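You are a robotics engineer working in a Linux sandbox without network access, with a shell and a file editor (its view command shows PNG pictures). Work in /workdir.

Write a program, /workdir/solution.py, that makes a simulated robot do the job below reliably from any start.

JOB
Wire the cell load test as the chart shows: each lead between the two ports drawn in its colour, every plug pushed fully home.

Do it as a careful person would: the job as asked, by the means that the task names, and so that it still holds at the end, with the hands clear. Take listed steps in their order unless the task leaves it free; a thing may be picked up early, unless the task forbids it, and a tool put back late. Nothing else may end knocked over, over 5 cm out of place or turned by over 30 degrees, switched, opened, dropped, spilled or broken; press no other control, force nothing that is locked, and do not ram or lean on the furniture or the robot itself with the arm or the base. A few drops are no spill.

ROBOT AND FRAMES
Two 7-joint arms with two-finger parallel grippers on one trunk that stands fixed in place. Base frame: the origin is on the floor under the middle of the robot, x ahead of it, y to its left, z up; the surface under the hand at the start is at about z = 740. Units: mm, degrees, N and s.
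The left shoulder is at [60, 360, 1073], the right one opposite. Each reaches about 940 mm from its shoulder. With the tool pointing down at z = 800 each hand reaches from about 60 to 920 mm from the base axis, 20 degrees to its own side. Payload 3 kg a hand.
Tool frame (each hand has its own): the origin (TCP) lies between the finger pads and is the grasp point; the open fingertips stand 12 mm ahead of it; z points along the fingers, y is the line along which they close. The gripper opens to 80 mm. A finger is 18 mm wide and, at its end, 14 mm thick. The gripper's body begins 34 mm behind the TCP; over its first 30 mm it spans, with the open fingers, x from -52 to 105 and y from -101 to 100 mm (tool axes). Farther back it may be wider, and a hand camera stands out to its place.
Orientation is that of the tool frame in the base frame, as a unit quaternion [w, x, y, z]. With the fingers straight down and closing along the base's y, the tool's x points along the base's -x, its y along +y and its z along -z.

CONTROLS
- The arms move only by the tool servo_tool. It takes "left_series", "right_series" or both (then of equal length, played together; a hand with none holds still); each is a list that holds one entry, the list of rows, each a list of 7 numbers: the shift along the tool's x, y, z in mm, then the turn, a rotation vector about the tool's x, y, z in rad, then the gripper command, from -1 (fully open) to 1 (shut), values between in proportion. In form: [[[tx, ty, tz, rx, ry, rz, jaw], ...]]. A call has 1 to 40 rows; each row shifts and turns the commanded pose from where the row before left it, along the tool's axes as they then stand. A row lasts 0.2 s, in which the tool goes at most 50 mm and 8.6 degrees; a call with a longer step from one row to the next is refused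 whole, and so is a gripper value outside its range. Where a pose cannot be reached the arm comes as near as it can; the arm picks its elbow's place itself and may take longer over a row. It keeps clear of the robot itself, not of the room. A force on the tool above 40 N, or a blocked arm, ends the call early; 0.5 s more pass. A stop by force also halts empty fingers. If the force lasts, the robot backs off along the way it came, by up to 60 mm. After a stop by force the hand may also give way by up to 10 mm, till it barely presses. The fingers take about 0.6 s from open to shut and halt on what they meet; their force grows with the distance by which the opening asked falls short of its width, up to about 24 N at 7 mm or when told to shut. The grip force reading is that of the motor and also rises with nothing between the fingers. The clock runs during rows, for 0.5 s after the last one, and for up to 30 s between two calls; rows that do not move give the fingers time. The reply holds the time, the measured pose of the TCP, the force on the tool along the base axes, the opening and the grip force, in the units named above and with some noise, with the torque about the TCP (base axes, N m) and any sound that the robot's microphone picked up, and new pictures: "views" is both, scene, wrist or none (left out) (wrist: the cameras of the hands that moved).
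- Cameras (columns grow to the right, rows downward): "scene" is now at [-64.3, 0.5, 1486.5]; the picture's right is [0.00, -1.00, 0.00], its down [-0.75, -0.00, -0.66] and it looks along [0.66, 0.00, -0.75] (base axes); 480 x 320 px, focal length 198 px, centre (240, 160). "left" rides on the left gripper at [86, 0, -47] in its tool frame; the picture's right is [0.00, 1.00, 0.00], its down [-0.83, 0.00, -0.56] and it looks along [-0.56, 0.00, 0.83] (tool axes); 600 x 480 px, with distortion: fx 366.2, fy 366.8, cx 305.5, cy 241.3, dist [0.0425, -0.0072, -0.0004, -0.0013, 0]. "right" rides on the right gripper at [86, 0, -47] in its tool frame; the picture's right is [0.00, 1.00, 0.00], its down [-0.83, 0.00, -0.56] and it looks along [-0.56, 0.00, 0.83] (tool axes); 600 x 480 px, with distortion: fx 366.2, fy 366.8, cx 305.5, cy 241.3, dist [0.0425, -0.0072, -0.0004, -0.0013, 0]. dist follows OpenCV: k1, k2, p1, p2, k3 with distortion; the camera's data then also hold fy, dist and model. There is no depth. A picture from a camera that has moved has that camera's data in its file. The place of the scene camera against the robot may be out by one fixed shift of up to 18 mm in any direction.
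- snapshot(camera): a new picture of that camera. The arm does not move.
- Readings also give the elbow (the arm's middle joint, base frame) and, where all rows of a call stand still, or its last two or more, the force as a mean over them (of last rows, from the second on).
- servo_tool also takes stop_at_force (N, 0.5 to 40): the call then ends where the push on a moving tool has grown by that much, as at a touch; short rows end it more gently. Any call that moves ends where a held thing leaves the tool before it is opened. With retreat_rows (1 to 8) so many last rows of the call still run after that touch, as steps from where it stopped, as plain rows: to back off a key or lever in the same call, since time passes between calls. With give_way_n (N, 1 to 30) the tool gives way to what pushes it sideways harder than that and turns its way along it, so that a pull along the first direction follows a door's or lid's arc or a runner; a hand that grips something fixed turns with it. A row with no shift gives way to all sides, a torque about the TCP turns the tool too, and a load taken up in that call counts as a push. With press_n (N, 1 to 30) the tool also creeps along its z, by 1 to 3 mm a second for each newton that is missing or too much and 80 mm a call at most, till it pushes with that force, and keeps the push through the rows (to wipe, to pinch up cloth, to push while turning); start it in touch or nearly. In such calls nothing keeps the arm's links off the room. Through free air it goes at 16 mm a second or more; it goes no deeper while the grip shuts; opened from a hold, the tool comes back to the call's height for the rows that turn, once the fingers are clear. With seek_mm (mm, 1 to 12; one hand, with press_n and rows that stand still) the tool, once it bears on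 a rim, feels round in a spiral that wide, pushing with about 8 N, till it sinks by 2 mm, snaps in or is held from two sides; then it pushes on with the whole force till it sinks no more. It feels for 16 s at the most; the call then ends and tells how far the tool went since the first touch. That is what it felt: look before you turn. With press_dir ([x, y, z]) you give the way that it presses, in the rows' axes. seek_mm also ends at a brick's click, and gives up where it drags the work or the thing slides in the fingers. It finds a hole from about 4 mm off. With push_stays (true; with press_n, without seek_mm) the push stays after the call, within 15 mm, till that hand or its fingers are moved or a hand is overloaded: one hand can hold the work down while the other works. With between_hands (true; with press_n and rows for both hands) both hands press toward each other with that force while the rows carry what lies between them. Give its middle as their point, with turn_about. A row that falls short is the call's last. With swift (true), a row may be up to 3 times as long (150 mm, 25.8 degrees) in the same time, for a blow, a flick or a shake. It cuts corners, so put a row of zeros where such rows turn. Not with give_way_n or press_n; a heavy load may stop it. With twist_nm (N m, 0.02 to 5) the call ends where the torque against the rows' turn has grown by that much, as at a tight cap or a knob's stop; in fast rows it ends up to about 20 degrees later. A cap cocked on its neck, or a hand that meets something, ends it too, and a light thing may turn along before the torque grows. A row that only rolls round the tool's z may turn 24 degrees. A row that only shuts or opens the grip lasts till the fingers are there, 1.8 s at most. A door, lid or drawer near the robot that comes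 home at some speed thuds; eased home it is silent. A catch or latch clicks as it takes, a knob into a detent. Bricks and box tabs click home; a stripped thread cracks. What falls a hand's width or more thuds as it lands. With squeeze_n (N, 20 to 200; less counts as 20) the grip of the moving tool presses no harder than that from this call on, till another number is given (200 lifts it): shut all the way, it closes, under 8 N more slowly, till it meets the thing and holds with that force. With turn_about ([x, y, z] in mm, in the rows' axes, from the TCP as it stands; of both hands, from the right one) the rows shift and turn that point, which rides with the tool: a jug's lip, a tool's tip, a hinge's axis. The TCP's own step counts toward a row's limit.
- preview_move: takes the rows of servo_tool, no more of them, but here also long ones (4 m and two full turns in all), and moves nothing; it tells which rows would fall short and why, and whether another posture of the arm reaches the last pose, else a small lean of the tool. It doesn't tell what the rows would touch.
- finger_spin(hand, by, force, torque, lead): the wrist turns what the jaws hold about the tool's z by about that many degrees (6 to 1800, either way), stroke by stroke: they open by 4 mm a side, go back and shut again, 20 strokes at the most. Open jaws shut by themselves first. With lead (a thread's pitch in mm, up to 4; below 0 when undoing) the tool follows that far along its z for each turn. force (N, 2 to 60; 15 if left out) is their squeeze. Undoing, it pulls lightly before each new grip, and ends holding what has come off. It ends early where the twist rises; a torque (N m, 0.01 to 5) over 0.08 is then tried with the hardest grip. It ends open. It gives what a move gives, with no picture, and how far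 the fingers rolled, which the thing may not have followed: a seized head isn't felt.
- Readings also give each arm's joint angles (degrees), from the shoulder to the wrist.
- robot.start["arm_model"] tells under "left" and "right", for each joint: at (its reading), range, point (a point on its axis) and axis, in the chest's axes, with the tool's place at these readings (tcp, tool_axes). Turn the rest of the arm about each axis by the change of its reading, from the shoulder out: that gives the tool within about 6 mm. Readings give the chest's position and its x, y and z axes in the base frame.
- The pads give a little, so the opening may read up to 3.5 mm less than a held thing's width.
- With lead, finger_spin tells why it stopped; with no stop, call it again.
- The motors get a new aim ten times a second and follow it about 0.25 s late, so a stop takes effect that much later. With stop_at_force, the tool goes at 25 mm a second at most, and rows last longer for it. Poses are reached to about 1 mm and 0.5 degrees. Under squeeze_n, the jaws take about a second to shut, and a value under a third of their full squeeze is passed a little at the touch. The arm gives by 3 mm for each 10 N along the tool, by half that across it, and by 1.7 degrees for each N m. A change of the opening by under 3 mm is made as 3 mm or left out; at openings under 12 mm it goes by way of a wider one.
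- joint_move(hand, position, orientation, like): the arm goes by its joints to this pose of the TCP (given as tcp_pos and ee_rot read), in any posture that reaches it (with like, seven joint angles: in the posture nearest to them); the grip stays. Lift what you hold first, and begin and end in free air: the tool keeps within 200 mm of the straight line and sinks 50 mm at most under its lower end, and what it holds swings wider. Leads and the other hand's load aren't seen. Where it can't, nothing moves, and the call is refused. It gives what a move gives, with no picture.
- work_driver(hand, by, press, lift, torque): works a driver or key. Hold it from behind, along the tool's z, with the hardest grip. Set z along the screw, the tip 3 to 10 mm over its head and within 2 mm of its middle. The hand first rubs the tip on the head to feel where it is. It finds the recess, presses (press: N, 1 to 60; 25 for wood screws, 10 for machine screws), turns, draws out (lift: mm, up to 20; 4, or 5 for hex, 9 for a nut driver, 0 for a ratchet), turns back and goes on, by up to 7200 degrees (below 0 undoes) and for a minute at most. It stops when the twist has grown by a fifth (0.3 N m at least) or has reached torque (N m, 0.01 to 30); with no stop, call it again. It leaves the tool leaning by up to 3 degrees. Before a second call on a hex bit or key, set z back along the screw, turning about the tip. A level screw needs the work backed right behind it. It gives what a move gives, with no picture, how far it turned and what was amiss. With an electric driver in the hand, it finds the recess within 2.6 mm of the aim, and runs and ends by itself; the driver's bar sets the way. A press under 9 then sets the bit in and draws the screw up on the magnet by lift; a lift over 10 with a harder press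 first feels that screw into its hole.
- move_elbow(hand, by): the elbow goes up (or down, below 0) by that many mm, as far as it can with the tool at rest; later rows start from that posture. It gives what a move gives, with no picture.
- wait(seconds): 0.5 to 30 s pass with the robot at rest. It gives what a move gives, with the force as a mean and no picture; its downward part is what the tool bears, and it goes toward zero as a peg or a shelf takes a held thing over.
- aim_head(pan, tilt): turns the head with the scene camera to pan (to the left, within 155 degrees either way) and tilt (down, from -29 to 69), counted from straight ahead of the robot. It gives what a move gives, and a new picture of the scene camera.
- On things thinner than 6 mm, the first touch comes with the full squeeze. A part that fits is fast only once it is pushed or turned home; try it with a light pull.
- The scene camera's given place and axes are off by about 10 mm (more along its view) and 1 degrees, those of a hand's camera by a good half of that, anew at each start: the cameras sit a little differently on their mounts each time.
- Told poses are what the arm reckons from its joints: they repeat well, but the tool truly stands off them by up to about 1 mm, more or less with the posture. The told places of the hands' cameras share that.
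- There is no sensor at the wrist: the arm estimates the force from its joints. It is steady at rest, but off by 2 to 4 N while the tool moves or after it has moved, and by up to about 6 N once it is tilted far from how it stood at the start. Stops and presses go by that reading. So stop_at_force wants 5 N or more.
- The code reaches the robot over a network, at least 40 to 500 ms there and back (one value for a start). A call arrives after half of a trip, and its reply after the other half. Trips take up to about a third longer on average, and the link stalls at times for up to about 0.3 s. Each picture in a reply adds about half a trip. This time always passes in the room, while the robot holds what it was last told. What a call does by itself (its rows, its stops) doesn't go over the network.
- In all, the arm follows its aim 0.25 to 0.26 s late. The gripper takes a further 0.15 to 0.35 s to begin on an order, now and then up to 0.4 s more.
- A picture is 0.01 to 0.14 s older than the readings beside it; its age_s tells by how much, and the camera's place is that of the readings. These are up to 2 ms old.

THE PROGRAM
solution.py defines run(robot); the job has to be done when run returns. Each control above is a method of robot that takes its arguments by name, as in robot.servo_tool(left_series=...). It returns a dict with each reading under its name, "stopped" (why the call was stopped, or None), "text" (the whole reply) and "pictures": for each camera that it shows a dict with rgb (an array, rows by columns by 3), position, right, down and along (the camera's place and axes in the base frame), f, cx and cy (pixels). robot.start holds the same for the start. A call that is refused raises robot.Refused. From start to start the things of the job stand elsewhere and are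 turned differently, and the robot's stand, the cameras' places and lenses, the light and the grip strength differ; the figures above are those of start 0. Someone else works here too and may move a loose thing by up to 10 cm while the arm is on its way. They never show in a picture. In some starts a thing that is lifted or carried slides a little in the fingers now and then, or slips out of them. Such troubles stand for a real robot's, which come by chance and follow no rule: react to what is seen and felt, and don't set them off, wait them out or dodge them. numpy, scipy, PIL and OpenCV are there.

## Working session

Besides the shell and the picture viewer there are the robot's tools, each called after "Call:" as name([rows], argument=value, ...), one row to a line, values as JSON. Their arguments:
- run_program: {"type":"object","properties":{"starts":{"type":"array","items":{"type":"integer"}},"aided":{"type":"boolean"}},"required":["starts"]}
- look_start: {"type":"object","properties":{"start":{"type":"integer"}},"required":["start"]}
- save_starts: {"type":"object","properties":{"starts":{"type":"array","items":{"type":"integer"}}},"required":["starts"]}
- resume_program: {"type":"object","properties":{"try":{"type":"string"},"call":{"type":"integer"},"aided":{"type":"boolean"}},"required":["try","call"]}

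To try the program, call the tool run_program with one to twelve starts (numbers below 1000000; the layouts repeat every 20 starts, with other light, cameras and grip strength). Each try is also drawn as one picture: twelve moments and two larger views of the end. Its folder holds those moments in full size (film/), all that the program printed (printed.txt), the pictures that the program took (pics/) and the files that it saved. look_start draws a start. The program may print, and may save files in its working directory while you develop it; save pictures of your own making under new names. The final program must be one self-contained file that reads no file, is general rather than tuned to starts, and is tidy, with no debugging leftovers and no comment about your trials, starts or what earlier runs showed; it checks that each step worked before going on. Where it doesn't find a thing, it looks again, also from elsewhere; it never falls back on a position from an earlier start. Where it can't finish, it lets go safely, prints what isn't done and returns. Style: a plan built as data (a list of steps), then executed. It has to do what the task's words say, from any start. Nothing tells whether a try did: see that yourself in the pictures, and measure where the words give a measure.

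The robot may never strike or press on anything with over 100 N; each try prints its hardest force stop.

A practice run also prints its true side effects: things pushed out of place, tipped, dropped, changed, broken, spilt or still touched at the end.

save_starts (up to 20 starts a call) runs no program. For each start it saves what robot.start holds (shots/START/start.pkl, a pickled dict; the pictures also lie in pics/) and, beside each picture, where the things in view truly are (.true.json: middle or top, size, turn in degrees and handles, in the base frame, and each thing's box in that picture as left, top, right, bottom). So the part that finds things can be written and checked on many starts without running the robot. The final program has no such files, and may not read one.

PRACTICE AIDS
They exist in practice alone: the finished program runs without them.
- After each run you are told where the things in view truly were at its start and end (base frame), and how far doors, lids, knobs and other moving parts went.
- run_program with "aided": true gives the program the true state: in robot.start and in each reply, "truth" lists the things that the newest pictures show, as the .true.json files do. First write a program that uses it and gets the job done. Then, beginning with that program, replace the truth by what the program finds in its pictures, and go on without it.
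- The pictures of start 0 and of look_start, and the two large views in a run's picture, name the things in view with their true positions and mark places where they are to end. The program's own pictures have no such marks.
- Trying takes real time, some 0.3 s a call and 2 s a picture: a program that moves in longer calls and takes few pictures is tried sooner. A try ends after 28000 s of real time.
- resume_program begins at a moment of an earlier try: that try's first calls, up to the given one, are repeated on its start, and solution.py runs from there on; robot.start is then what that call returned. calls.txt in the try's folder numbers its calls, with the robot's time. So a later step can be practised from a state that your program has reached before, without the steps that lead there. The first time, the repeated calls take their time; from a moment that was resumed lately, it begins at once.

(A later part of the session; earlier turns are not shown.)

```bash
cd /workdir && sed -n 120,190p src/a_base.py; cat src/b_bench.py src/c_see.py
```

```text
        self.distortion = np.array(picture.get("dist", np.zeros(5)), float)
        self.hidden = np.zeros(self.rgb.shape[:2], np.uint8)

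    def hide(self, corners):
        """Marks the part of the picture that a body with these corners covers."""
        cv2.fillConvexPoly(self.hidden, cv2.convexHull(np.rint(self.project(corners)).astype(np.int32)), 1)

    def project(self, points):
        """Pixels of points; those behind or far beside the camera land far outside the picture."""
        local = (np.asarray(points, float) - self.position) @ self.axes
        depth = np.maximum(local[..., 2], 1e-3)
        x, y = (np.clip(local[..., i] / depth, -1.6, 1.6) for i in (0, 1))
        k1, k2, p1, p2, k3 = self.distortion
        r2 = x * x + y * y
        gain = 1 + r2 * (k1 + r2 * (k2 + r2 * k3))
        bent = np.stack([x * gain + 2 * p1 * x * y + p2 * (r2 + 2 * x * x),
                         y * gain + 2 * p2 * x * y + p1 * (r2 + 2 * y * y)], -1)
        return bent * self.matrix.diagonal()[:2] + self.matrix[:2, 2]

    def shows(self, points, margin=1.0):
        pixels = self.project(points)
        size = np.array(self.rgb.shape[1::-1]) - 1
        return np.all((pixels >= margin) & (pixels <= size - margin), axis=-1)

    def meets(self, point, z):
        """Where the line of sight to a point is at this height."""
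        ray = point - self.position
        return self.position + ray * (z - self.position[2]) / ray[2]

    def in_sight(self, points):
        return self.shows(points) & (self.sample(points, self.hidden) == 0)

    def sample(self, points, image=None):
        """The picture (or an image of its size) at the pixels of an array of points."""
        image = self.rgb.astype(np.float32) if image is None else image
        return look_up(image, self.project(points))


@dataclass
class Bench:
    """The row of sockets: its middle, and the direction in which plugs go in."""
    middle: np.ndarray
    yaw: float

    @property
    def inward(self):
        return heading(self.yaw)

    @property
    def leftward(self):
        return heading(self.yaw + 90.0)

    @property
    def sockets(self):
        return self.middle - SOCKET_OFFSETS[:, None] * self.leftward

    def place(self, out, left, z):
        """The point that far out from the panels and that far left of the row's middle."""
        out, left, z = (np.asarray(v, float)[..., None] for v in (out, left, z))
        return at_height(self.middle, 0.0) - out * self.inward + left * self.leftward + z * UP

    def out(self, points):
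        return (self.middle - np.asarray(points)) @ self.inward

    def left(self, points):
        return (np.asarray(points) - self.middle) @ self.leftward

    def off_mat(self, points):
        """How far points lie outside the mat."""
        out, left = self.out(points), self.left(points)
        return np.maximum.reduce([0.0 * out, -out, out - MAT_FRONT, left - MAT_LEFT, MAT_RIGHT - left])


# ---------------------------------------------------------------- seeing the instruments

def log_colour(rgb):
    return np.log(np.asarray(rgb, np.float32) + 8.0)


def find_bench(view):
    """The pose of the socket row that fits a picture from above best, and how well it fits."""
    cell = 2.0
    xs, ys = np.arange(450.0, 1000.0, cell), np.arange(-750.0, 750.0, cell)
    grid = np.stack(np.meshgrid(xs, ys, [SOCKET_Z], indexing="ij"), -1)[:, :, 0]
    colour = cv2.GaussianBlur(log_colour(view.sample(grid)), (0, 0), 1.3)
    seen = view.shows(grid, 12)

    def stands_out(value):
        return np.minimum(value - np.roll(value, 8, 1), value - np.roll(value, -8, 1)) * seen

    # Red sockets lack green, black ones lack every colour; both against the panel to each side.
    red = np.minimum(stands_out(colour[..., 0] - colour[..., 1]), stands_out(-colour[..., 1]))
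    black = np.minimum(stands_out(-colour[..., 1]), stands_out(-colour[..., 0]) + 0.15)
    marks = [cv2.dilate(np.clip(m / 0.3, -0.3, 1.0), np.ones((3, 3))) for m in (red, black)]
    best = (-1.0, None)
    for yaw in np.arange(-24.0, 24.1, 1.0):
        total = np.zeros(seen.shape, np.float32)
        for index, offset in enumerate(SOCKET_OFFSETS):
            shift = np.rint(offset * heading(yaw + 90.0)[:2] / cell).astype(int)
            total += np.roll(marks[index % 2], shift, (0, 1))
        total = cv2.GaussianBlur(total, (0, 0), 0.8)
        peak = np.unravel_index(total.argmax(), total.shape)
        if total[peak] > best[0]:
            best = (float(total[peak]), Bench(grid[peak].copy(), float(yaw)))
    return best[1], best[0]


def find_socket(view, bench, guess, reach):
    """The middle of the socket disc within reach of a guess on the panels' plane, or None.

    A guess that is far out may also be at the wrong distance, so the disc may look smaller or larger.
    """
    angles = np.linspace(0, 2 * np.pi, 40, endpoint=False)
    spokes = np.cos(angles)[:, None] * bench.leftward + np.sin(angles)[:, None] * UP
    image = cv2.GaussianBlur(log_colour(view.rgb), (0, 0), 0.7)
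    steps = np.arange(-reach, reach + 0.1, 1.0)
    tries = (guess + steps[:, None, None] * bench.leftward + steps[None, :, None] * UP).reshape(-1, 1, 3)
    scales = 1.0 + reach / 130.0 * np.array([-1.0, 0.0, 1.0])
    rings = [[view.sample(tries + radius * scale * spokes, image) for radius in (6.0, 9.6)] for scale in scales]
    contrast = [np.percentile(length(inner - outer), 20, axis=1) for inner, outer in rings]
    size, place = np.unravel_index(np.argmax(contrast), np.shape(contrast))
    centre = tries[place, 0]

    radii = scales[size] * np.arange(5.2, 10.5, 0.2)
    design = np.c_[np.cos(angles), np.sin(angles), np.ones(len(angles))]
    smooth = cv2.GaussianBlur(view.rgb.astype(np.float32), (0, 0), 0.7)
    for _ in range(3):
        points = centre + spokes[:, None] * radii[:, None]
        if not view.shows(points).all():
            return None
        edge = np.linalg.norm(np.gradient(view.sample(points, smooth), axis=1), axis=2)
        edge = np.maximum(edge - 0.6 * edge.max(1, keepdims=True), 1e-6)
        rim = edge @ radii / edge.sum(1)
        weight = np.ones(len(angles))
        for _ in range(6):
            fit = np.linalg.lstsq(design * weight[:, None], rim * weight, rcond=None)[0]
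            error = rim - design @ fit
            weight = 1 / np.sqrt(1 + (error / 0.2) ** 2)
        centre = centre + fit[0] * bench.leftward + fit[1] * UP
    round_enough = np.mean(np.abs(error) < 0.35) > 0.8 and abs(fit[2] - SOCKET_RADIUS) < 0.5 + reach / 10.0
    return centre if round_enough else None


def gap_at_socket(view, bench, socket):
    """How far a plug stands out: seen from behind and above, more of the socket's dark ring shows beyond it."""
    out, aside = np.arange(12.0, -4.0, -0.2), np.arange(-2.5, 2.6, 0.5)
    top = bench.sockets[socket] - out[:, None, None] * bench.inward + aside[:, None] * bench.leftward + 5.6 * UP
    light = view.sample(top)[..., 1].mean(1) + 4.0
    change, out = (light[5:] - light[:-5]) / (light[5:] + light[:-5]), out[5:] + 0.5
    rim = out[np.argmax(change - 2.0 * (out > 0.3))]
    end = np.argmin(change + 2.0 * (out <= rim))
    return out[end] - rim - 1.4 if change[end] < -0.18 else 0.0


def sight_sockets(view, bench, reach):
    """Pixels of the free sockets that the view shows well, by their number."""
    found = {}
    for index, socket in enumerate(bench.sockets):
        ray = socket - view.position
        if view.shows(socket, 10) and np.linalg.norm(ray) < 330 and unit(ray) @ bench.inward > 0.45:
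            centre = find_socket(view, bench, socket, reach)
            if centre is not None:
                found[index] = view.project(centre)
    return found


def fit_mount(pictures, bench):
    """A hand camera's mount error and the row's pose as that hand sees it, and the misfit in px."""
    mount = np.zeros(6)
    for reach, least in ((20, 3), (12, 4), (4, 6)):
        sightings = [sight_sockets(View(picture, mount), bench, reach) for picture in pictures]
        if sum(len(found) >= 2 for found in sightings) < least:
            return mount, bench, np.inf

        def misfit(x):
            sockets = Bench(x[6:9], x[9]).sockets
            errors = [(View(picture, x[:6]).project(sockets[list(found)]) - list(found.values())).ravel()
                      for picture, found in zip(pictures, sightings) if found]
            return np.concatenate(errors + [x[:3] / 12.0, x[3:6] / 1.5, [(x[8] - SOCKET_Z) / 0.7]])

        fit = least_squares(misfit, np.r_[mount, bench.middle, bench.yaw], loss="soft_l1", f_scale=0.7)
        mount, bench = fit.x[:6], Bench(fit.x[6:9], float(fit.x[9]))
    return mount, bench, float(np.median(np.abs(fit.fun[:-7])))


# ---------------------------------------------------------------- reading the chart

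# How much of the paper's red, green and blue each ink takes away.
INKS = unit(np.array([[0.15, 1.0, 1.0], [0.02, 0.12, 1.0], [1.0, 0.25, 0.75], [1.0, 0.6, 0.02], [1.0, 1.0, 1.0]]))


def read_chart(view):
    """The colour drawn at each port from left to right, or None.

    A line across the paper just under the drawn instruments cuts one stroke for each port.
    """
    upright = view.rgb[::-1, ::-1] if view.axes[2, 1] > 0 else view.rgb
    colour = cv2.GaussianBlur(log_colour(upright), (1, 5), 1.2)
    paper = cv2.morphologyEx(colour, cv2.MORPH_CLOSE, np.ones((1, 15), np.uint8))
    light = paper.min(2)
    white = (light > np.percentile(light, 95) - 0.45) & (paper.max(2) - light < 0.25)
    ink = (paper - colour) * white[..., None]
    columns = np.arange(ink.shape[1])
    votes = {}
    for slope in np.arange(-0.1, 0.101, 0.02):
        for row in range(32, ink.shape[0] - 32):
            line = ink[np.rint(row + slope * (columns - columns.mean())).astype(int), columns]
            ends = np.flatnonzero(np.diff(np.r_[0, line.max(1) > 0.45, 0])).reshape(-1, 2)
            if len(ends) == len(SOCKET_NAMES):
                names = tuple(COLOURS[np.argmax(INKS @ line[a:b].sum(0))] for a, b in ends)
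                if all(names.count(name) == 2 for name in COLOURS):
                    votes[names] = votes.get(names, 0) + 1
    if votes and max(votes.values()) >= max(8, 0.8 * sum(votes.values())):
        return max(votes, key=votes.get)
    return None


# ---------------------------------------------------------------- seeing the leads

# Colours against the mat's, as logarithms of red/green, blue/green and green, with their spreads.
# The five leads come first, then the mat, then the other things around.
TINTS = np.array([[1.28, 0.14, -0.66], [0.51, -1.05, 0.30], [-0.45, -0.35, 0.00], [-0.13, 0.76, -0.26],
                  [0.35, 0.18, -0.95], [0.00, 0.00, -0.10], [0.42, 0.18, 0.15], [0.66, -0.10, 0.20],
                  [0.85, -0.15, -1.20], [1.00, -0.75, 0.00], [0.62, 0.04, -0.50]], np.float32)
SPREADS = np.array([[0.26, 0.16, 0.35], [0.14, 0.30, 0.35], [0.17, 0.11, 0.40], [0.15, 0.20, 0.35],
                    [0.12, 0.10, 0.30], [0.10, 0.08, 0.35], [0.12, 0.10, 0.35], [0.10, 0.10, 0.40],
                    [0.16, 0.14, 0.45], [0.15, 0.25, 0.40], [0.17, 0.08, 0.28]], np.float32)
MAT = len(COLOURS)


def shares(view):
    """For each pixel, the part that each of the five leads has in it."""
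    colour = log_colour(cv2.GaussianBlur(view.rgb.astype(np.float32), (0, 0), 0.6))
    tint = np.stack([colour[..., 0] - colour[..., 1], colour[..., 2] - colour[..., 1], colour[..., 1]], -1)
    coarse = tint[::4, ::4].reshape(-1, 3)
    greenish = (np.abs(coarse[:, 0] + 0.5) < 0.25) & (np.abs(coarse[:, 1] + 0.15) < 0.13)
    tint -= np.median(coarse[greenish] if greenish.sum() > 50 else coarse, axis=0)
    misfit = tint ** 2 @ (SPREADS ** -2).T - 2 * tint @ (TINTS / SPREADS ** 2).T + ((TINTS / SPREADS) ** 2).sum(1)
    likely = np.exp(-0.35 * (misfit - misfit.min(-1, keepdims=True)))
    parts = likely[..., :MAT] * ((view.hidden == 0) / likely.sum(-1))[..., None]

    # At a lead's blurred edge a pixel is partly mat; unmixing the two keeps bright leads from looking fat.
    def linear(tints):
        return np.exp(np.stack([tints[..., 0] + tints[..., 2], tints[..., 1] + tints[..., 2], tints[..., 2]], -1))

    for index in range(COLOURS.index("black")):
        mix = linear(tint) @ np.linalg.pinv(np.array([linear(TINTS[index]), np.ones(3)], np.float32))
        parts[..., index] *= ramp(mix[..., 0] / np.maximum(mix.sum(-1), 0.05), 0.2, 0.7)
    parts[..., -1] = ramp(parts[..., -1], 0.12, 0.6)
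    return parts.astype(np.float32)


@dataclass(eq=False)
class Plug:
    """A plug: the middle of its body and where its pin points."""
    colour: str
    centre: np.ndarray
    yaw: float
    score: float = 0.0

    def point(self, along, aside=0.0):
        along, aside = (np.asarray(v, float)[..., None] for v in (along, aside))
        return self.centre + along * heading(self.yaw) + aside * heading(self.yaw + 90.0)


# Patches round a plug's middle (along, aside) and what the lead's colour there counts for.
# The first two are the body's flanks, of which only the poorer counts: a cord cannot fill both.
PLUG_PATCHES = ((np.arange(-13, 13.1, 2), (-4.5, -3.0), 0.6),
                (np.arange(-13, 13.1, 2), (3.0, 4.5), 0.6),
                (np.arange(-13, 13.1, 2), (-1.0, 1.0), 0.2),
                (np.arange(-25, -17, 2), (-1.5, 0.0, 1.5), 0.12),
                (np.arange(-35, -26, 2), (-1.0, 0.0, 1.0), 0.08),
                (np.arange(-13, 13.1, 2), (-10.5, -8.5, 8.5, 10.5), -0.6),
                (np.arange(21, 27.1, 2), (-5.0, -3.5, 3.5, 5.0), -0.25),
                (np.arange(-28, -21, 2), (-7.0, -5.5, 5.5, 7.0), -0.15),
                (np.arange(37, 46, 2), (-3.0, 0.0, 3.0), -0.12))


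class Scene:
    """A view, sorted into the leads' colours."""

    def __init__(self, view, bench):
        self.view, self.bench = view, bench
        self.shares = shares(view)

    def leads(self, points):
        """For each of an array of points, how likely it shows each of the five leads."""
        leads = self.view.sample(points, self.shares) * self.view.shows(points)[..., None]
        dark_edge = (self.bench.left(points) > MAT_LEFT - 3.0) | (self.bench.out(points) > MAT_FRONT - 3.0)
        leads[dark_edge, COLOURS.index("black")] = 0.0
        return leads

    def share(self, points, colour):
        return self.leads(points)[..., COLOURS.index(colour)]

    def match(self, plug, shifts, turns):
        """The best fitting pose among the plug's, shifted and turned by these amounts."""
        half = 60.0
        patch = plug.point(*np.meshgrid(*[np.arange(-half, half + 0.1)] * 2))
        leads = self.leads(patch)
        own = leads[..., COLOURS.index(plug.colour)]
        covered = own + 0.5 * (leads.sum(-1) - own)
        offsets = np.stack(np.meshgrid(shifts, shifts), -1).reshape(-1, 1, 2) + half
        turned = Plug(plug.colour, np.zeros(3), turns[:, None, None])
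        terms = []
        for along, aside, weight in PLUG_PATCHES:
            spots = turned.point(*(axis.ravel() for axis in np.meshgrid(along, aside)))[..., :2] + offsets
            terms.append(weight * look_up(covered if weight > 0 else np.ascontiguousarray(own), spots).mean(-1))
        scores = np.minimum(terms[0], terms[1]) + sum(terms[2:])
        turn, shift = np.unravel_index(scores.argmax(), scores.shape)
        centre = plug.point(*(offsets[shift, 0] - half))
        return Plug(plug.colour, centre, wrap(plug.yaw + turns[turn]), float(scores.max()))

    def refine(self, plug):
        """Centres the pose on the edges of the body, as far as they are free."""
        along, across = np.arange(-13.0, 13.1, 1.0), np.arange(-10.0, 10.01, 0.25)
        for _ in range(3):
            cuts = self.share(plug.point(along[:, None], across[None, :]), plug.colour)
            width = cuts.sum(1) * 0.25
            middle = cuts @ across * 0.25 / np.maximum(width, 1e-3)
            good = np.abs(width - np.clip(np.median(width), 11.0, 14.0)) < 1.2
            if good.sum() < 8 or np.ptp(along[good]) < 14:
                break
            slope, offset = np.polyfit(along[good], middle[good], 1)
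            steps = np.arange(-24.0, 24.01, 0.25)
            edges = plug.point(steps[:, None], offset + slope * steps[:, None] + [-4.6, 4.6])
            flanks = self.share(edges, plug.colour).mean(1)
            shift = flanks @ steps / flanks.sum() if abs(flanks.sum() * 0.25 - 2 * BODY_HALF - 2) < 4.5 else 0.0
            plug = replace(plug, centre=plug.point(shift, offset), yaw=wrap(plug.yaw + np.degrees(np.arctan(slope))))
        return plug

    def locate(self, plug):
        """The exact pose of a plug that is expected about here, or None."""
        plug = self.match(plug, np.arange(-10, 10.1, 2), np.arange(-18, 18.1, 6))
        plug = self.match(plug, np.arange(-2, 2.1, 1), np.arange(-4, 4.1, 2))
        return self.refine(plug) if plug.score > 0.62 else None

    def locate_cord(self, pose):
        """A pose on a cord, centred on it; None if the cord is not there."""
        aside = np.arange(-7.0, 7.1, 0.5)
        spots = at_height(pose.point(np.arange(-8.0, 8.1, 2.0)[:, None], aside), TABLE_Z + 3.0)
        cut = self.share(spots, pose.colour).mean(0)
        return replace(pose, centre=pose.point(0.0, cut @ aside / cut.sum())) if cut.sum() > 3.0 else None

    def find_plugs(self, colour, grid, leads):
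        """The plugs of a colour within a map of the leads, on a grid of 1 mm on the table."""
        own = np.ascontiguousarray(leads[..., COLOURS.index(colour)])
        body = cv2.getStructuringElement(cv2.MORPH_ELLIPSE, (9, 9)).astype(np.float32)
        thick = cv2.filter2D(own, -1, body / body.sum())
        thick = np.where(thick > 0.62, cv2.GaussianBlur(own, (0, 0), 7.0), 0.0)
        thick[cv2.blur(own, (41, 41)) > 0.6] = 0.0
        plugs = []
        for _ in range(14):
            peak = np.unravel_index(thick.argmax(), thick.shape)
            if thick[peak] < 0.2:
                break
            cv2.circle(thick, peak[::-1], 12, 0.0, -1)
            plug = self.match(Plug(colour, grid[peak], 0.0), np.arange(-8, 8.1, 2), np.arange(0, 360, 12))
            plug = self.match(plug, np.arange(-3, 3.1, 1), np.arange(-9, 9.1, 3))
            if plug.score > 0.45:
                plugs.append(self.refine(plug))
        return distinct(plugs)


def distinct(plugs):
    """The plugs, best first, without repeated sightings of one and the same."""
    kept = []
    for plug in sorted(plugs, key=lambda p: -p.score):
        axis = plug.point(np.array([-10.0, 0.0, 10.0]))
        if all(other.colour != plug.colour
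               or np.linalg.norm(other.point(np.arange(-24.0, 17.0, 4.0))[:, None] - axis, axis=-1).min() > 8.0
               for other in kept):
            kept.append(plug)
    return kept
```

```bash
cd /workdir && cat src/d_table.py
```

```text
# ---------------------------------------------------------------- the state of the bench

MAP_DEPTH, MAP_HALF = 380.0, 420.0


def distance_to(marks):
    return cv2.distanceTransform((~marks).astype(np.uint8), cv2.DIST_L2, 3)


def seated_plug(bench, socket, colour=""):
    return Plug(colour, bench.sockets[socket] - SEATED_OUT * bench.inward, bench.yaw)


def cord_curve(one, other):
    """The line that a cord is likely to take between two plugs."""
    start, end = (plug.point(SLEEVE_END) for plug in (one, other))
    t = np.linspace(0.0, 1.0, 21)[:, None]
    handle = 200.0
    for _ in range(6):
        curve = ((1 - t) ** 3 * start + 3 * t * (1 - t) ** 2 * (start - handle * heading(one.yaw))
                 + 3 * t ** 2 * (1 - t) * (end - handle * heading(other.yaw)) + t ** 3 * end)
        handle *= (CORD_LENGTH / length(np.diff(curve, axis=0)).sum()) ** 1.5
    return curve


def trace_cord(seen, plug, reach=CORD_LENGTH):
    """The cord as far as it can be followed from a plug: a pose every 5 mm, facing back to the plug."""
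    own = COLOURS.index(plug.colour)
    turns = np.arange(-24.0, 24.1, 3.0)
    trail, unseen = [Plug(plug.colour, at_height(plug.point(SLEEVE_END), TABLE_Z + 3.0), plug.yaw)], 0
    while len(trail) <= reach / 5.0 and unseen < 5:
        tries = Plug(plug.colour, trail[-1].centre, trail[-1].yaw + turns[:, None])
        leads = seen.leads(tries.point(np.arange(-18.0, -2.0, 2.0))).mean(1)
        score = 0.75 * leads[:, own] + 0.25 * leads.sum(1) + 0.1 - 0.003 * np.abs(turns)
        unseen = unseen + 1 if leads[:, own].max() < 0.25 else 0
        weight = np.maximum(score - 0.8 * score.max(), 0.0)
        yaw = wrap(trail[-1].yaw + weight @ turns / weight.sum())
        trail.append(Plug(plug.colour, trail[-1].centre - 5.0 * heading(yaw), yaw))
    return trail[:len(trail) - unseen]


class Table:
    """What a survey shows: which sockets hold their plug, where the loose plugs lie, and all cords."""

    def __init__(self, scenes, bench, wiring, plugged, setbacks):
        self.scenes, self.bench, self.wiring, self.setbacks = scenes, bench, wiring, setbacks
        out, left = np.meshgrid(np.arange(MAP_DEPTH), np.arange(-MAP_HALF, MAP_HALF), indexing="ij")
        self.grid = bench.place(out, left, LYING_Z)
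        distances = np.array([length(self.grid - scene.view.position) + 1e3 * ~scene.view.in_sight(self.grid)
                              for scene in scenes])
        maps = [scene.leads(self.grid - 2.0 * UP) * (bench.out(self.grid) > 4.0)[..., None] for scene in scenes]
        nearest = distances.argmin(0)[..., None]
        self.map = np.choose(nearest, maps)
        self.rgb = np.choose(nearest, [scene.view.sample(self.grid - 2.0 * UP) for scene in scenes])
        maps = [leads * (distance < distances.min(0) + 60.0)[..., None] for leads, distance in zip(maps, distances)]
        self.seated = {socket: seated_plug(bench, socket, wiring[socket])
                       for socket in plugged if self.holds_plug(socket)}
        self.loose = {}
        for colour in COLOURS:
            found = [replace(plug, score=self.trust(plug))
                     for scene, leads in zip(scenes, maps) for plug in scene.find_plugs(colour, self.grid, leads)
                     if not self.is_seated(plug, scene.view)]
            wanted = len(self.free_sockets(colour))
            self.loose[colour] = [plug for plug in distinct(found) if plug.score > 0.55][:wanted]

    def holds_plug(self, socket):
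        """False if the pictures show that the plug has left its socket."""
        body = seated_plug(self.bench, socket).point(np.arange(-13.0, 6.0, 2.0)[:, None], np.array([-3.5, 0.0, 3.5]))
        seen = [scene.leads(body).mean((0, 1)) for scene in self.scenes if scene.view.in_sight(body).all()]
        own = COLOURS.index(self.wiring[socket])
        return max((0.4 * leads[own] + 0.6 * leads.sum() for leads in seen), default=1.0) > 0.5

    def is_seated(self, plug, view):
        """Whether a sighting is that of a plug in a socket, taken for one on the mat."""
        raised = view.meets(plug.centre, SOCKET_Z)
        return any(length(other.point(np.arange(-30.0, 21.0, 5.0)) - raised).min() < 8.0
                   for other in self.seated.values() if other.colour == plug.colour)

    def failures(self, pose, radius=8.0):
        """How often a try at this lead has failed about here."""
        return sum(failed.colour == pose.colour and length(failed.centre - pose.centre) < radius
                   for failed in self.setbacks)

    def trust(self, plug):
        return plug.score - 0.02 * self.failures(plug) - 0.15 * ramp(self.bench.off_mat(plug.centre), 0.0, 15.0)

    def sockets(self, colour):
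        return tuple(socket for socket, drawn in enumerate(self.wiring) if drawn == colour)

    def free_sockets(self, colour):
        return [socket for socket in self.sockets(colour) if socket not in self.seated]

    def finished(self):
        return [colour for colour in COLOURS if not self.free_sockets(colour)]

    def plugs(self):
        return [plug for plugs in self.loose.values() for plug in plugs] + list(self.seated.values())

    def others(self, plug):
        return [other for other in self.plugs() if other is not plug]

    def partner(self, plug):
        return next((other for other in self.others(plug) if other.colour == plug.colour), None)

    def missing(self):
        return [colour for colour in COLOURS if len(self.loose[colour]) < len(self.free_sockets(colour))]

    def pixels(self, points):
        return np.stack([self.bench.left(points) + MAP_HALF, self.bench.out(points)], -1)

    def at(self, image, points):
        """An image on the survey's grid, read at points."""
        return look_up(image, self.pixels(points))

    def leads(self, points):
        return self.at(self.map, points)

    def trail(self, plug, reach=CORD_LENGTH):
        """The traced cord of a loose plug, or of one in a socket."""
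        view = min((scene.view for scene in self.scenes), key=lambda view: length(view.position - plug.centre))
        return trace_cord(self, replace(plug, centre=view.meets(plug.centre, LYING_Z)), reach)

    def towing_hand(self, plug):
        """The hand that lays this plug's lead so that the bend set in its cord faces the robot."""
        turning = wrap(np.diff([pose.yaw for pose in self.trail(plug, 0.75 * CORD_LENGTH)])).sum()
        return "right" if turning > 0 else "left"

    def crossings(self, plug):
        """The leads that meet a plug's cord: how far along it, their colour and whether they lie on top."""
        own = COLOURS.index(plug.colour)
        cuts = np.vstack([pose.point(-np.arange(5.0)[:, None], np.arange(-6.0, 6.1, 0.5)) for pose in self.trail(plug)])
        leads, rgb, middle = self.leads(cuts), self.at(self.rgb, cuts), slice(9, 16)
        found = []
        for other in set(range(len(COLOURS))) - {own}:
            met = leads[:, 4:-4, other].sum(1) > 4.0
            for start, end in np.flatnonzero(np.diff(np.r_[0, met, 0])).reshape(-1, 2):
                near = slice(max(start - 10, 0), end + 10)
                weights = leads[near][..., [own, other]] ** 4 + 1e-9
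                mine, theirs = np.einsum("ijk,ijc->kc", weights, rgb[near]) / weights.sum((0, 1))[:, None]
                # A cord that lies on top keeps its colour all the way across the other.
                break_up = length(rgb[start:end, middle] - mine).min(1) / max(length(theirs - mine), 1.0)
                place = start + break_up.argmax()
                on_plug = any(length(body.centre - cuts[place, 12]) < 22.0 for body in self.loose[COLOURS[other]])
                found.append((place, COLOURS[other], break_up.max() > 0.55 and not on_plug))
        return found

    def far_apart(self, one, other):
        """Whether two plugged-in leads would be stretched if they were linked like a chain."""
        first, second = (SOCKET_OFFSETS[list(self.sockets(colour))].mean() for colour in (one, other))
        return abs(first - second) > CORD_LENGTH - 110.0

    def linked(self):
        """The colours of finished leads that are far apart but meet, and so pull at each other."""
        marks = {colour: self.cord_marks(colour) & (self.bench.out(self.grid) > 50.0) for colour in self.finished()}
        return {colour for pair in combinations(marks, 2) for colour in pair if self.far_apart(*pair)
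                and distance_to(marks[pair[0]])[marks[pair[1]]].min(initial=np.inf) < 4.0}

    def marks(self, colours):
        """An image of where the leads of these colours show."""
        taken = self.map[..., [COLOURS.index(colour) for colour in colours]].sum(-1) > 0.5
        return cv2.morphologyEx(taken.astype(np.uint8), cv2.MORPH_OPEN, np.ones((2, 2), np.uint8)) > 0

    def cord_marks(self, colour):
        """The marks of a finished lead, without any that its cord cannot reach."""
        ends = [seated_plug(self.bench, socket).point(SLEEVE_END) for socket in self.sockets(colour)]
        return self.marks([colour]) & (sum(length(self.grid - end) for end in ends) < CORD_LENGTH + 25.0)

    def clearance(self, colours):
        """An image of the distance to the nearest lead of these colours."""
        return distance_to(self.marks(colours))

    def loop_clearance(self, colour):
        """An image of the distance to the part of the mat that a lead's loop takes in, or will once it is finished."""
        ends = [seated_plug(self.bench, socket) for socket in self.sockets(colour)]
        cord = cord_curve(*ends) if self.free_sockets(colour) else self.grid[self.cord_marks(colour)]
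        outline = np.vstack([cord, *(end.point(BODY_HALF) for end in ends)])
        corners = cv2.convexHull(np.rint(self.pixels(outline)).astype(np.int32))
        return distance_to(cv2.fillConvexPoly(np.zeros(self.grid.shape[:2], np.uint8), corners, 1) > 0)


# ---------------------------------------------------------------- choosing a grasp

GRASP_Z = TABLE_Z + 15.7
CORD_GRASP_Z = TABLE_Z + 12.9
HOVER_Z = TABLE_Z + 80.0
FINGER_THICKNESS = 14.5
CORD_OPENING = 14.0
DRAW_MARGIN = 20.0      # a plug is drawn this far beyond a cord that lay over its own

# Points on the gripper's underside, camera and fingers, in tool axes.
GRIPPER_HULL = np.array([(x, y, -34.0) for x in (-22.0, 22.0) for y in np.linspace(-101.0, 101.0, 41)]
                        + [(x, y, -40.0) for x in (-52.0, 70.0, 88.0, 105.0) for y in (-20.0, 20.0)]
                        + [(x, y, -25.0) for x in (-11.0, 11.0) for y in (-36.0, 36.0)])
# Tilt and roll of the hand at a grasp; a roll lifts one end of the gripper over the instruments.
LEANS = ((0.0, 0.0), (6.0, 0.0), (12.0, 0.0), (0.0, -7.0), (0.0, 7.0))


@dataclass
class Grasp:
    """A hand's hold on a plug's body."""
    hand: str
    jaws: Plug              # where the tool is and which way it faces
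    along: float            # how far ahead of the plug's middle that is
    tilt: float
    roll: float
    opening: float
    clutter: np.ndarray     # how much of each lead is in the fingers' way; 1 or more in all rules it out
    cost: float

    @property
    def axes(self):
        return attitude(self.jaws.yaw, self.tilt, self.roll)

    def place(self, plug):
        """Where the tool is when it holds the plug at this pose."""
        return plug.point(self.along) + (self.jaws.centre[2] - LYING_Z) * UP

    def reaches(self, bench, plug):
        return can_pose(bench, self.hand, self.place(plug), plug.yaw, self.tilt)

    def can_insert(self, bench, socket):
        return -11.0 < self.along < 5.0 and self.reaches(bench, seated_plug(bench, socket))


def can_pose(bench, hand, position, yaw, tilt, roll=0.0):
    """Whether the arm reaches the pose with the gripper clear of the instruments."""
    low, high = YAW_RANGE[hand]
    axes = attitude(yaw, tilt, roll)
    hull = position + GRIPPER_HULL @ axes.T
    out, left = bench.out(hull), bench.left(hull)
    knocks = any(((out < -back) & (hull[:, 2] < TABLE_Z + top) & (np.abs(left - middle) < half)).any()
                 for back, top, middle, half in INSTRUMENT_TOPS)
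    return low <= wrap(yaw) <= high and stretch(hand, position, axes) < LONGEST_STRETCH and not knocks


def clutter(seen, held, jaws, opening, others):
    """How much of each lead is in the way of fingers that come down round a plug's body or a cord."""
    on_body = jaws.centre[2] == GRASP_Z
    along, aside = np.meshgrid(np.arange(-11.0, 11.1), np.arange(-30.0, 30.1), indexing="ij")
    points = at_height(jaws.point(along, aside), LYING_Z if on_body else TABLE_Z + 3.0)
    leads = seen.leads(points)
    off_axis = np.abs((points - held.centre) @ heading(held.yaw + 90.0))
    leads[off_axis < (8.5 if on_body else 5.5), COLOURS.index(held.colour)] = 0.0
    covered = np.abs(aside) < opening / 2 + FINGER_THICKNESS
    # Fingers on a plug's body stay just above cords that lie flat; fingers on a cord do not.
    weight = np.select([off_axis < 4.0, np.abs(aside) < opening / 2 + 1.0, covered],
                       [1 / 25.0, 1 / 130.0, 1 / 700.0] if on_body else [1 / 25.0, 1 / 25.0, 1 / 30.0], 0.0)
    amounts = np.einsum("ij,ijk->k", weight, np.where(leads > 0.5, leads, 0.0))
    for other in others:
        offset = points[covered & (np.abs(along) < 10.0)] - other.centre
        ahead, beside = offset @ heading(other.yaw), np.abs(offset @ heading(other.yaw + 90.0))
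        stiff_from = SLEEVE_END if other.centre[2] < GRASP_Z else SLEEVE_END - 25.0
        inside = ((np.abs(ahead) < BODY_HALF + 1.0) & (beside < BODY_RADIUS + 1.2)
                  | (ahead > stiff_from) & (ahead < PIN_END) & (beside < 4.0))
        amounts[COLOURS.index(other.colour)] += inside.sum() / 28.0
    return amounts


def find_grasps(seen, bench, plug, others, setbacks):
    """The ways to take a lying plug, cheapest first."""
    failures = [failed for failed in setbacks
                if failed.colour == plug.colour and length(failed.centre - plug.centre) < 40.0]
    found = []
    for along, skew in product((-3.0, -7.0, 2.0, -10.0, 11.0), (0.0, -12.0, 12.0, -24.0, 24.0)):
        jaws = Plug(plug.colour, at_height(plug.point(along), GRASP_Z), wrap(plug.yaw + skew))
        opening = 17.0 + 0.45 * abs(skew)
        amounts = clutter(seen, plug, jaws, opening, others)
        amounts[COLOURS.index(plug.colour)] += sum(0.7 if length(failed.centre - jaws.centre) < 14.0 else 0.35
                                                   for failed in failures)
        for hand, (tilt, roll) in product(HANDS, LEANS):
            if can_pose(bench, hand, jaws.centre, jaws.yaw, tilt, roll):
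                cost = (amounts.sum() + abs(along + 3.0) / 40.0 + (abs(skew) + tilt) / 80.0 + abs(roll) / 30.0
                        + stretch(hand, jaws.centre, FINGERS_DOWN) / 1e4)
                found.append(Grasp(hand, jaws, along, tilt, roll, opening, amounts, cost))
    return sorted(found, key=lambda grasp: grasp.cost)


@dataclass
class Draw:
    """A way to slide a plug by its cord: the hand, its hold, where that goes and the leads that the plug passes."""
    hand: str
    hold: Plug
    end: np.ndarray
    passes: set


def find_draw(table, plug, loops, beyond, loose_crossings):
    """The best way to slide a plug to a free place, or None.

    The plug has to come out of these loops and past the place that lies so far along its cord.
    It should stop short of the loose leads that cross its cord, which it would rake along.
    """
    bench, others, trail = table.bench, table.others(plug), table.trail(plug, 0.7 * CORD_LENGTH)
    anchors = [other.point(SLEEVE_END) for other in table.seated.values() if other.colour == plug.colour]
    holds = [replace(pose, centre=at_height(pose.centre, CORD_GRASP_Z)) for pose in trail]
    hindrances = [clutter(table, pose, hold, CORD_OPENING, others).sum() + 0.7 * table.failures(hold, 14.0)
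                  for pose, hold in zip(trail, holds)]

    def passed(distance):
        return {colour for place, colour in loose_crossings if place < distance - 10.0}

    options = []
    for index, rest in enumerate(trail):
        margins = [table.at(loop, rest.centre) for loop in loops]
        if min(5.0 * index - beyond, bench.out(rest.centre) - 40.0, *margins) >= DRAW_MARGIN:
            distance = 5.0 * index - SLEEVE_END
            crowding = clutter(table, rest, replace(rest, centre=at_height(rest.centre, GRASP_Z)), 17.0, others).sum()
            cost = 2.0 * min(crowding, 1.5) + distance / 300.0 + 3.0 * ramp(bench.out(rest.centre), 250.0, 290.0)
            cost += 2.0 * len(passed(distance))
            options += [(cost + hindrances[later] + (later - index + abs(swing) / 4.0) / 30.0, distance, later, swing)
                        for later in range(max(index, 1), len(trail)) if hindrances[later] < 1.0
                        for swing in (0.0, -25.0, 25.0, -50.0, 50.0)]
    for _, distance, index, swing in sorted(options):
        hold = holds[index]
        end = hold.centre + distance * heading(bearing(hold.centre - plug.centre) + swing)
        taut = any(length(end - anchor) > CORD_LENGTH - 5.0 * index - 15.0 for anchor in anchors)
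        if not taut and bench.out(end) > 60.0 and abs(bench.left(end)) < MAT_LEFT:
            hands = sorted(HANDS, key=lambda hand: stretch(hand, hold.centre, FINGERS_DOWN))
            for yaw, hand in product((hold.yaw, wrap(hold.yaw + 180.0)), hands):
                if all(can_pose(bench, hand, place, yaw, 0.0) for place in (hold.centre, end)):
                    return Draw(hand, replace(hold, yaw=yaw), end, passed(distance))
    return None


def hooked_length(seen, plug):
    """How far a plug has to be drawn back to come out from under cords, which rise toward the sockets."""
    along = np.arange(SLEEVE_END, PIN_END + 4.0)
    aside = np.where(along > BODY_HALF, 1.0, 0.3)[:, None] * [-4.5, -3.5, 3.5, 4.5]
    points = plug.point(along[:, None], aside)
    rise = (SOCKET_Z - LYING_Z) * ramp(seen.bench.out(points), 120.0, 50.0)[..., None] * UP
    foreign = np.delete(seen.leads(np.array([points, points + rise])), COLOURS.index(plug.colour), -1).sum(-1)
    crossed = np.convolve(foreign.mean(2).max(0), np.ones(5), "same") > 1.6
    own = seen.share(plug.point(along[:, None], np.array([-10.5, 10.5])), plug.colour)
    crossed |= cv2.dilate(own, np.ones((15, 1))).min(1) > 0.6
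    return PIN_END + 5.0 - along[crossed][0] if crossed.any() else 0.0
```

```bash
cd /workdir && cat src/d_z_plan.py
```

```text
# ---------------------------------------------------------------- planning

SLACK_REACH = 310.0     # two plugs of a lead can be this far apart without dragging each other
RUN_UP = 35.0           # a plug is drawn forward this far as it is laid down, to straighten the cord
TOW_HEIGHT = 440.0      # a lead that is lifted this high by one plug hangs free


@dataclass
class Step:
    """One thing to do: the Job's method of that name, called with these arguments."""
    action: str
    arguments: tuple = ()
    colour: str = ""
    cost: float = 0.0


def haul_cost(plug, goal, partner):
    """What it costs to take a plug to a goal (or an array of goals), given where the lead's other plug is."""
    cost = length(goal.centre - plug.centre) / 1500.0 + np.abs(goal.yaw - plug.yaw) / 900.0
    if partner is None:
        return cost
    bend = cord_curve(plug, partner)[10]
    start = bearing(plug.centre - bend)
    swing, to_partner = (wrap(bearing(other.centre - bend) - start) for other in (goal, partner))
    passes_partner = (swing * to_partner > 0) & (np.abs(swing) > abs(to_partner))
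    return cost + 0.8 * passes_partner + np.maximum(length(goal.centre - partner.centre) - SLACK_REACH, 0.0) / 120.0


def resting_poses(plug, partner):
    """Poses in which a plug will stay put, with the cord's line and a cost for each.

    The cord is springy; it rests as two straight legs and a bend, curving the way that it does now.
    """
    bend = cord_curve(plug, partner)[10]
    way = np.sign(np.cross(plug.centre - bend, partner.centre - bend)[2]) or 1.0
    swing, leg, radius, angle = (axis.ravel()[:, None] for axis in np.meshgrid(
        np.arange(-72.0, 72.1, 8.0), np.arange(60.0, 211.0, 15.0), (27.0, 38.0), np.arange(60.0, 191.0, 10.0)))
    along = np.linspace(0.0, CORD_LENGTH, 35)
    arc = radius * np.radians(angle)
    yaws = partner.yaw + 180.0 + swing * ramp(along, 0.0, 40.0) + way * angle * np.clip((along - leg) / arc, 0.0, 1.0)
    cords = at_height(partner.point(SLEEVE_END), LYING_Z) + np.cumsum(heading(yaws[:, 1:]) * along[1], axis=1)
    spots = Plug(plug.colour, cords[:, -1] - SLEEVE_END * heading(yaws[:, -1]), yaws[:, -1])
    cost = (np.abs(swing) / 150.0 + 2.0 * ramp(CORD_LENGTH - leg - arc, 70.0, 20.0))[:, 0]
    unforced = length(cords[:, len(along) // 2] - at_height(bend, LYING_Z)) - 0.55 * length(spots.centre - plug.centre)
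    return spots, cords[:, 1::2], cost + np.maximum(unforced, 0.0) / 40.0


class Planner:
    """Orders the work so that leads do not get wound together.

    Upper leads go first, and a plug is drawn out from under other cords before it is lifted.
    """

    def __init__(self, table, tried):
        self.table, self.bench, self.tried = table, table.bench, tried
        self.unfinished = [colour for colour in COLOURS if table.loose[colour] or self.begun(colour)]
        self.loops = {colour: table.loop_clearance(colour) for colour in COLOURS}
        loose = [plug for colour in self.unfinished for plug in table.loose[colour]]
        self.crossings = {plug: table.crossings(plug) for plug in loose}
        self.towing_hands = {plug: table.towing_hand(plug) for plug in table.plugs()}
        self.grasps = {plug: find_grasps(table, self.bench, plug, table.others(plug), table.setbacks) for plug in loose}
        self.direct = {(plug, socket): [grasp for grasp in self.grasps[plug] if grasp.can_insert(self.bench, socket)]
                       for plug in loose for socket in table.free_sockets(plug.colour)}
        self.draws, self.trapped = {}, set()
        for plug in loose:
            loops = [self.loops[colour] for colour in self.fences(plug)]
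            loose_crossings = [(place, colour) for place, colour, _ in self.crossings[plug] if table.loose[colour]]
            places = [place for place, colour, on_top in self.crossings[plug]
                      if on_top and self.begun(plug.colour) and colour in table.finished()
                      and (place < 70.0 or table.far_apart(colour, plug.colour))]
            self.draws[plug] = find_draw(table, plug, loops, max(places, default=-DRAW_MARGIN), loose_crossings)
            if (places or self.inside(plug, self.fences(plug), 4.0)) and tried["tow", plug.colour] < 2:
                self.trapped.add(plug)

    def begun(self, colour):
        return len(self.table.free_sockets(colour)) == 1

    def fences(self, plug):
        """The finished leads whose loops a plug must leave before its lead is begun: all that it does not lie on."""
        met = {(colour, on_top) for _, colour, on_top in self.crossings[plug]}
        return [colour for colour in self.table.finished()
                if not self.begun(plug.colour) and ((colour, True) in met or (colour, False) not in met)]

    def inside(self, plug, colours, margin):
        """Whether a plug lies within the loop of one of these leads."""
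        return any(self.table.at(self.loops[colour], plug.point(-8.0)) < margin for colour in colours)

    def side(self, colour):
        """1 for a lead that belongs on the left of the bench, -1 for one on the right."""
        return -np.sign(SOCKET_OFFSETS[list(self.table.sockets(colour))].mean())

    def steps_for(self, colour, gone):
        """The cheapest steps that finish a lead once these others are finished."""
        table, plugs = self.table, self.table.loose[colour]
        staying = np.array([other not in gone for other in COLOURS])

        def free(grasps):
            return any(grasp.clutter @ staying < 1.0 for grasp in grasps)

        def clear_up(plug):
            if self.draws[plug] is None or self.tried["draw", colour] > 6:
                return tow
            return [Step("draw", (plug,), colour, 1.0 + 2.0 * len(self.draws[plug].passes - gone))]

        def upset(plug):
            """The cost of lifting a plug from under loose leads, which drags those along."""
            return sum(4.0 * ramp(place, 450.0, 0.0) for place, other, on_top in self.crossings[plug]
                       if on_top and other in self.unfinished and other not in gone and not self.begun(colour))

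        def plug_ins(order, sockets):
            steps, partner = [], table.partner(order[0])
            for plug, socket in zip(order, sockets):
                goal, share = seated_plug(self.bench, socket), 1.0 if plug is order[0] else 0.5
                if not free(self.grasps[plug]):
                    ways = clear_up(plug) or [Step("shift", (plug, socket), colour, 7.0)]
                    steps.append(replace(ways[0], cost=share * ways[0].cost))
                elif not free(self.direct[plug, socket]):
                    steps.append(Step("shift", (plug, socket), colour, share))
                cost = float(haul_cost(plug, goal, partner)) + upset(plug) * (plug is order[0])
                steps.append(Step("plug_in", (plug, socket), colour, cost))
                partner = goal
            return steps

        handles = [plug for plug in table.seated.values() if plug.colour == colour] or sorted(
            (plug for plug in plugs if free(self.grasps[plug])),
            key=lambda plug: not free([grasp for grasp in self.grasps[plug] if grasp.hand == self.towing_hands[plug]]))
        tow = [Step("tow", (plug,), colour, 4.5) for plug in handles[:1]]
        stubborn = self.tried["miss", colour] >= 2 or self.tried["shift", colour] >= 4
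        first = list(tow) if colour in table.missing() or stubborn else []
        for plug in plugs:
            if plug in self.trapped:
                first += clear_up(plug)
            elif self.inside(plug, gone, 10.0):
                first.append(Step("draw", (plug,), colour, 1.0))
        options = [plug_ins(order, sockets) for order in permutations(plugs) if order
                   for sockets in permutations(table.free_sockets(colour), len(plugs))]
        return first + min(options, key=lambda steps: sum(step.cost for step in steps), default=[])

    def plan(self):
        """The cheapest list of steps that finishes all leads in sight; awkward steps are better left for later."""
        for colour in sorted(self.table.linked(), key=lambda colour: (self.tried["unlink", colour], self.side(colour))):
            if self.tried["unlink", colour] < 2:
                return [Step("unlink", (self.table.sockets(colour)[int(self.side(colour) < 0)],), colour)]
        steps_for = cache(self.steps_for)

        def steps_in(order):
            return [step for index, colour in enumerate(order) for step in steps_for(colour, frozenset(order[:index]))]

        def cost(order):
            waiting = sum(2.0 * index for index, colour in enumerate(order) if self.begun(colour))
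            return waiting + sum(step.cost * (1.0 + 0.3 / (1 + index)) for index, step in enumerate(steps_in(order)))

        return steps_in(min(permutations(self.unfinished), key=cost))

    def choose_spot(self, plug, socket, grasp):
        """Where to lay a plug: with room round it and within reach of its socket."""
        table, bench = self.table, self.bench
        partner, goal = table.partner(plug), seated_plug(bench, socket)
        if partner is None:
            partner = Plug(plug.colour, plug.point(0.0, 50.0), plug.yaw)
        spots, cords, cost = resting_poses(plug, partner)
        room = table.clearance([colour for colour in COLOURS if colour != plug.colour])
        unfinished = table.clearance([colour for colour in self.unfinished if colour != plug.colour])
        strangers = np.array([other.centre for colour in COLOURS if colour != plug.colour
                              for other in table.loose[colour]] + [goal.centre + 1e3 * UP])
        ends = [seated_plug(bench, other).centre for other in table.free_sockets(plug.colour)]

        def room_at(*places):
            return np.min([table.at(room, spots.point(along)) for along in places], axis=0)

        cost += length(spots.centre - plug.centre) / 1500.0 + 2.0 * ramp(length(spots.centre - plug.centre), 25.0, 10.0)
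        cost += 2.0 * ramp(room_at(-14.0, 0.0, 14.0), 24.0, 4.0) + 0.7 * ramp(room_at(-26.0, 28.0, 42.0), 12.0, 2.0)
        cost += 2.0 * ramp(length(spots.centre - partner.centre), 55.0, 35.0)
        cost += sum(np.maximum(length(spots.centre - end) - SLACK_REACH + 60.0, 0.0) for end in ends) / 400.0
        cost += ramp(bench.out(spots.centre), 250.0, 300.0) + ramp(bench.out(spots.centre), 110.0, 70.0)
        cost += 1.5 * ramp(length(cords[:, :, None] - strangers).min(1), 40.0, 15.0).sum(1)
        cost += 0.15 * ramp(table.at(unfinished, cords), 12.0, 4.0).sum(1)
        cost += bench.off_mat(cords).max(1) / 80.0 + ramp(bench.out(cords[:, 3:]).min(1), 60.0, 20.0)
        cost += ramp(np.abs(bench.left(cords)).max(1), MAT_LEFT, MAT_LEFT + 40.0)
        inside = ((np.abs(bench.left(spots.centre)) < MAT_LEFT - 15.0)
                  & (np.abs(bench.out(spots.centre) - 185.0) < 120.0))

        best, detour = (np.inf, None), 3.0 * max(self.tried["shift", plug.colour], 1)
        for index in np.flatnonzero(inside)[cost[inside].argsort()]:
            spot = Plug(plug.colour, spots.centre[index], wrap(spots.yaw[index]))
            if cost[index] >= best[0]:
                break
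            if grasp.reaches(bench, spot) and grasp.reaches(bench, replace(spot, centre=spot.point(-RUN_UP))):
                direct = any(all(can_pose(bench, hand, pose.centre + 10.0 * UP, pose.yaw, 6.0) for pose in (spot, goal))
                             for hand in HANDS)
                best = min(best, (cost[index] + detour * (not direct), spot), key=lambda entry: entry[0])
        if best[1] is None:
            raise Trouble(f"no place to lay the {plug.colour} plug")
        return best[1]

    def choose_tow(self, plug, grasp):
        """Where to lift a lead and where to lay the held plug then, so that it lies along the mat's free front."""
        bench, side, options = self.bench, SIDE[grasp.hand], []
        room = self.table.clearance([colour for colour in COLOURS if colour != plug.colour])
        for left, out in product(side * np.arange(90.0, 211.0, 20.0), (210.0, 235.0)):
            foot = bench.place(out + 20.0, left, LYING_Z)
            spot = Plug(plug.colour, bench.place(out, left - 310.0 * side, LYING_Z), bench.yaw - 85.0 * side)
            if grasp.reaches(bench, spot):
                line = np.linspace(foot + 50.0 * bench.inward, spot.point(PIN_END), 12)
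                options.append((ramp(self.table.at(room, line), 40.0, 5.0).sum() - abs(left) / 100.0, foot, spot))
        if not options:
            raise Trouble(f"no place to lay the {plug.colour} lead")
        return min(options, key=lambda option: option[0])[1:]
```

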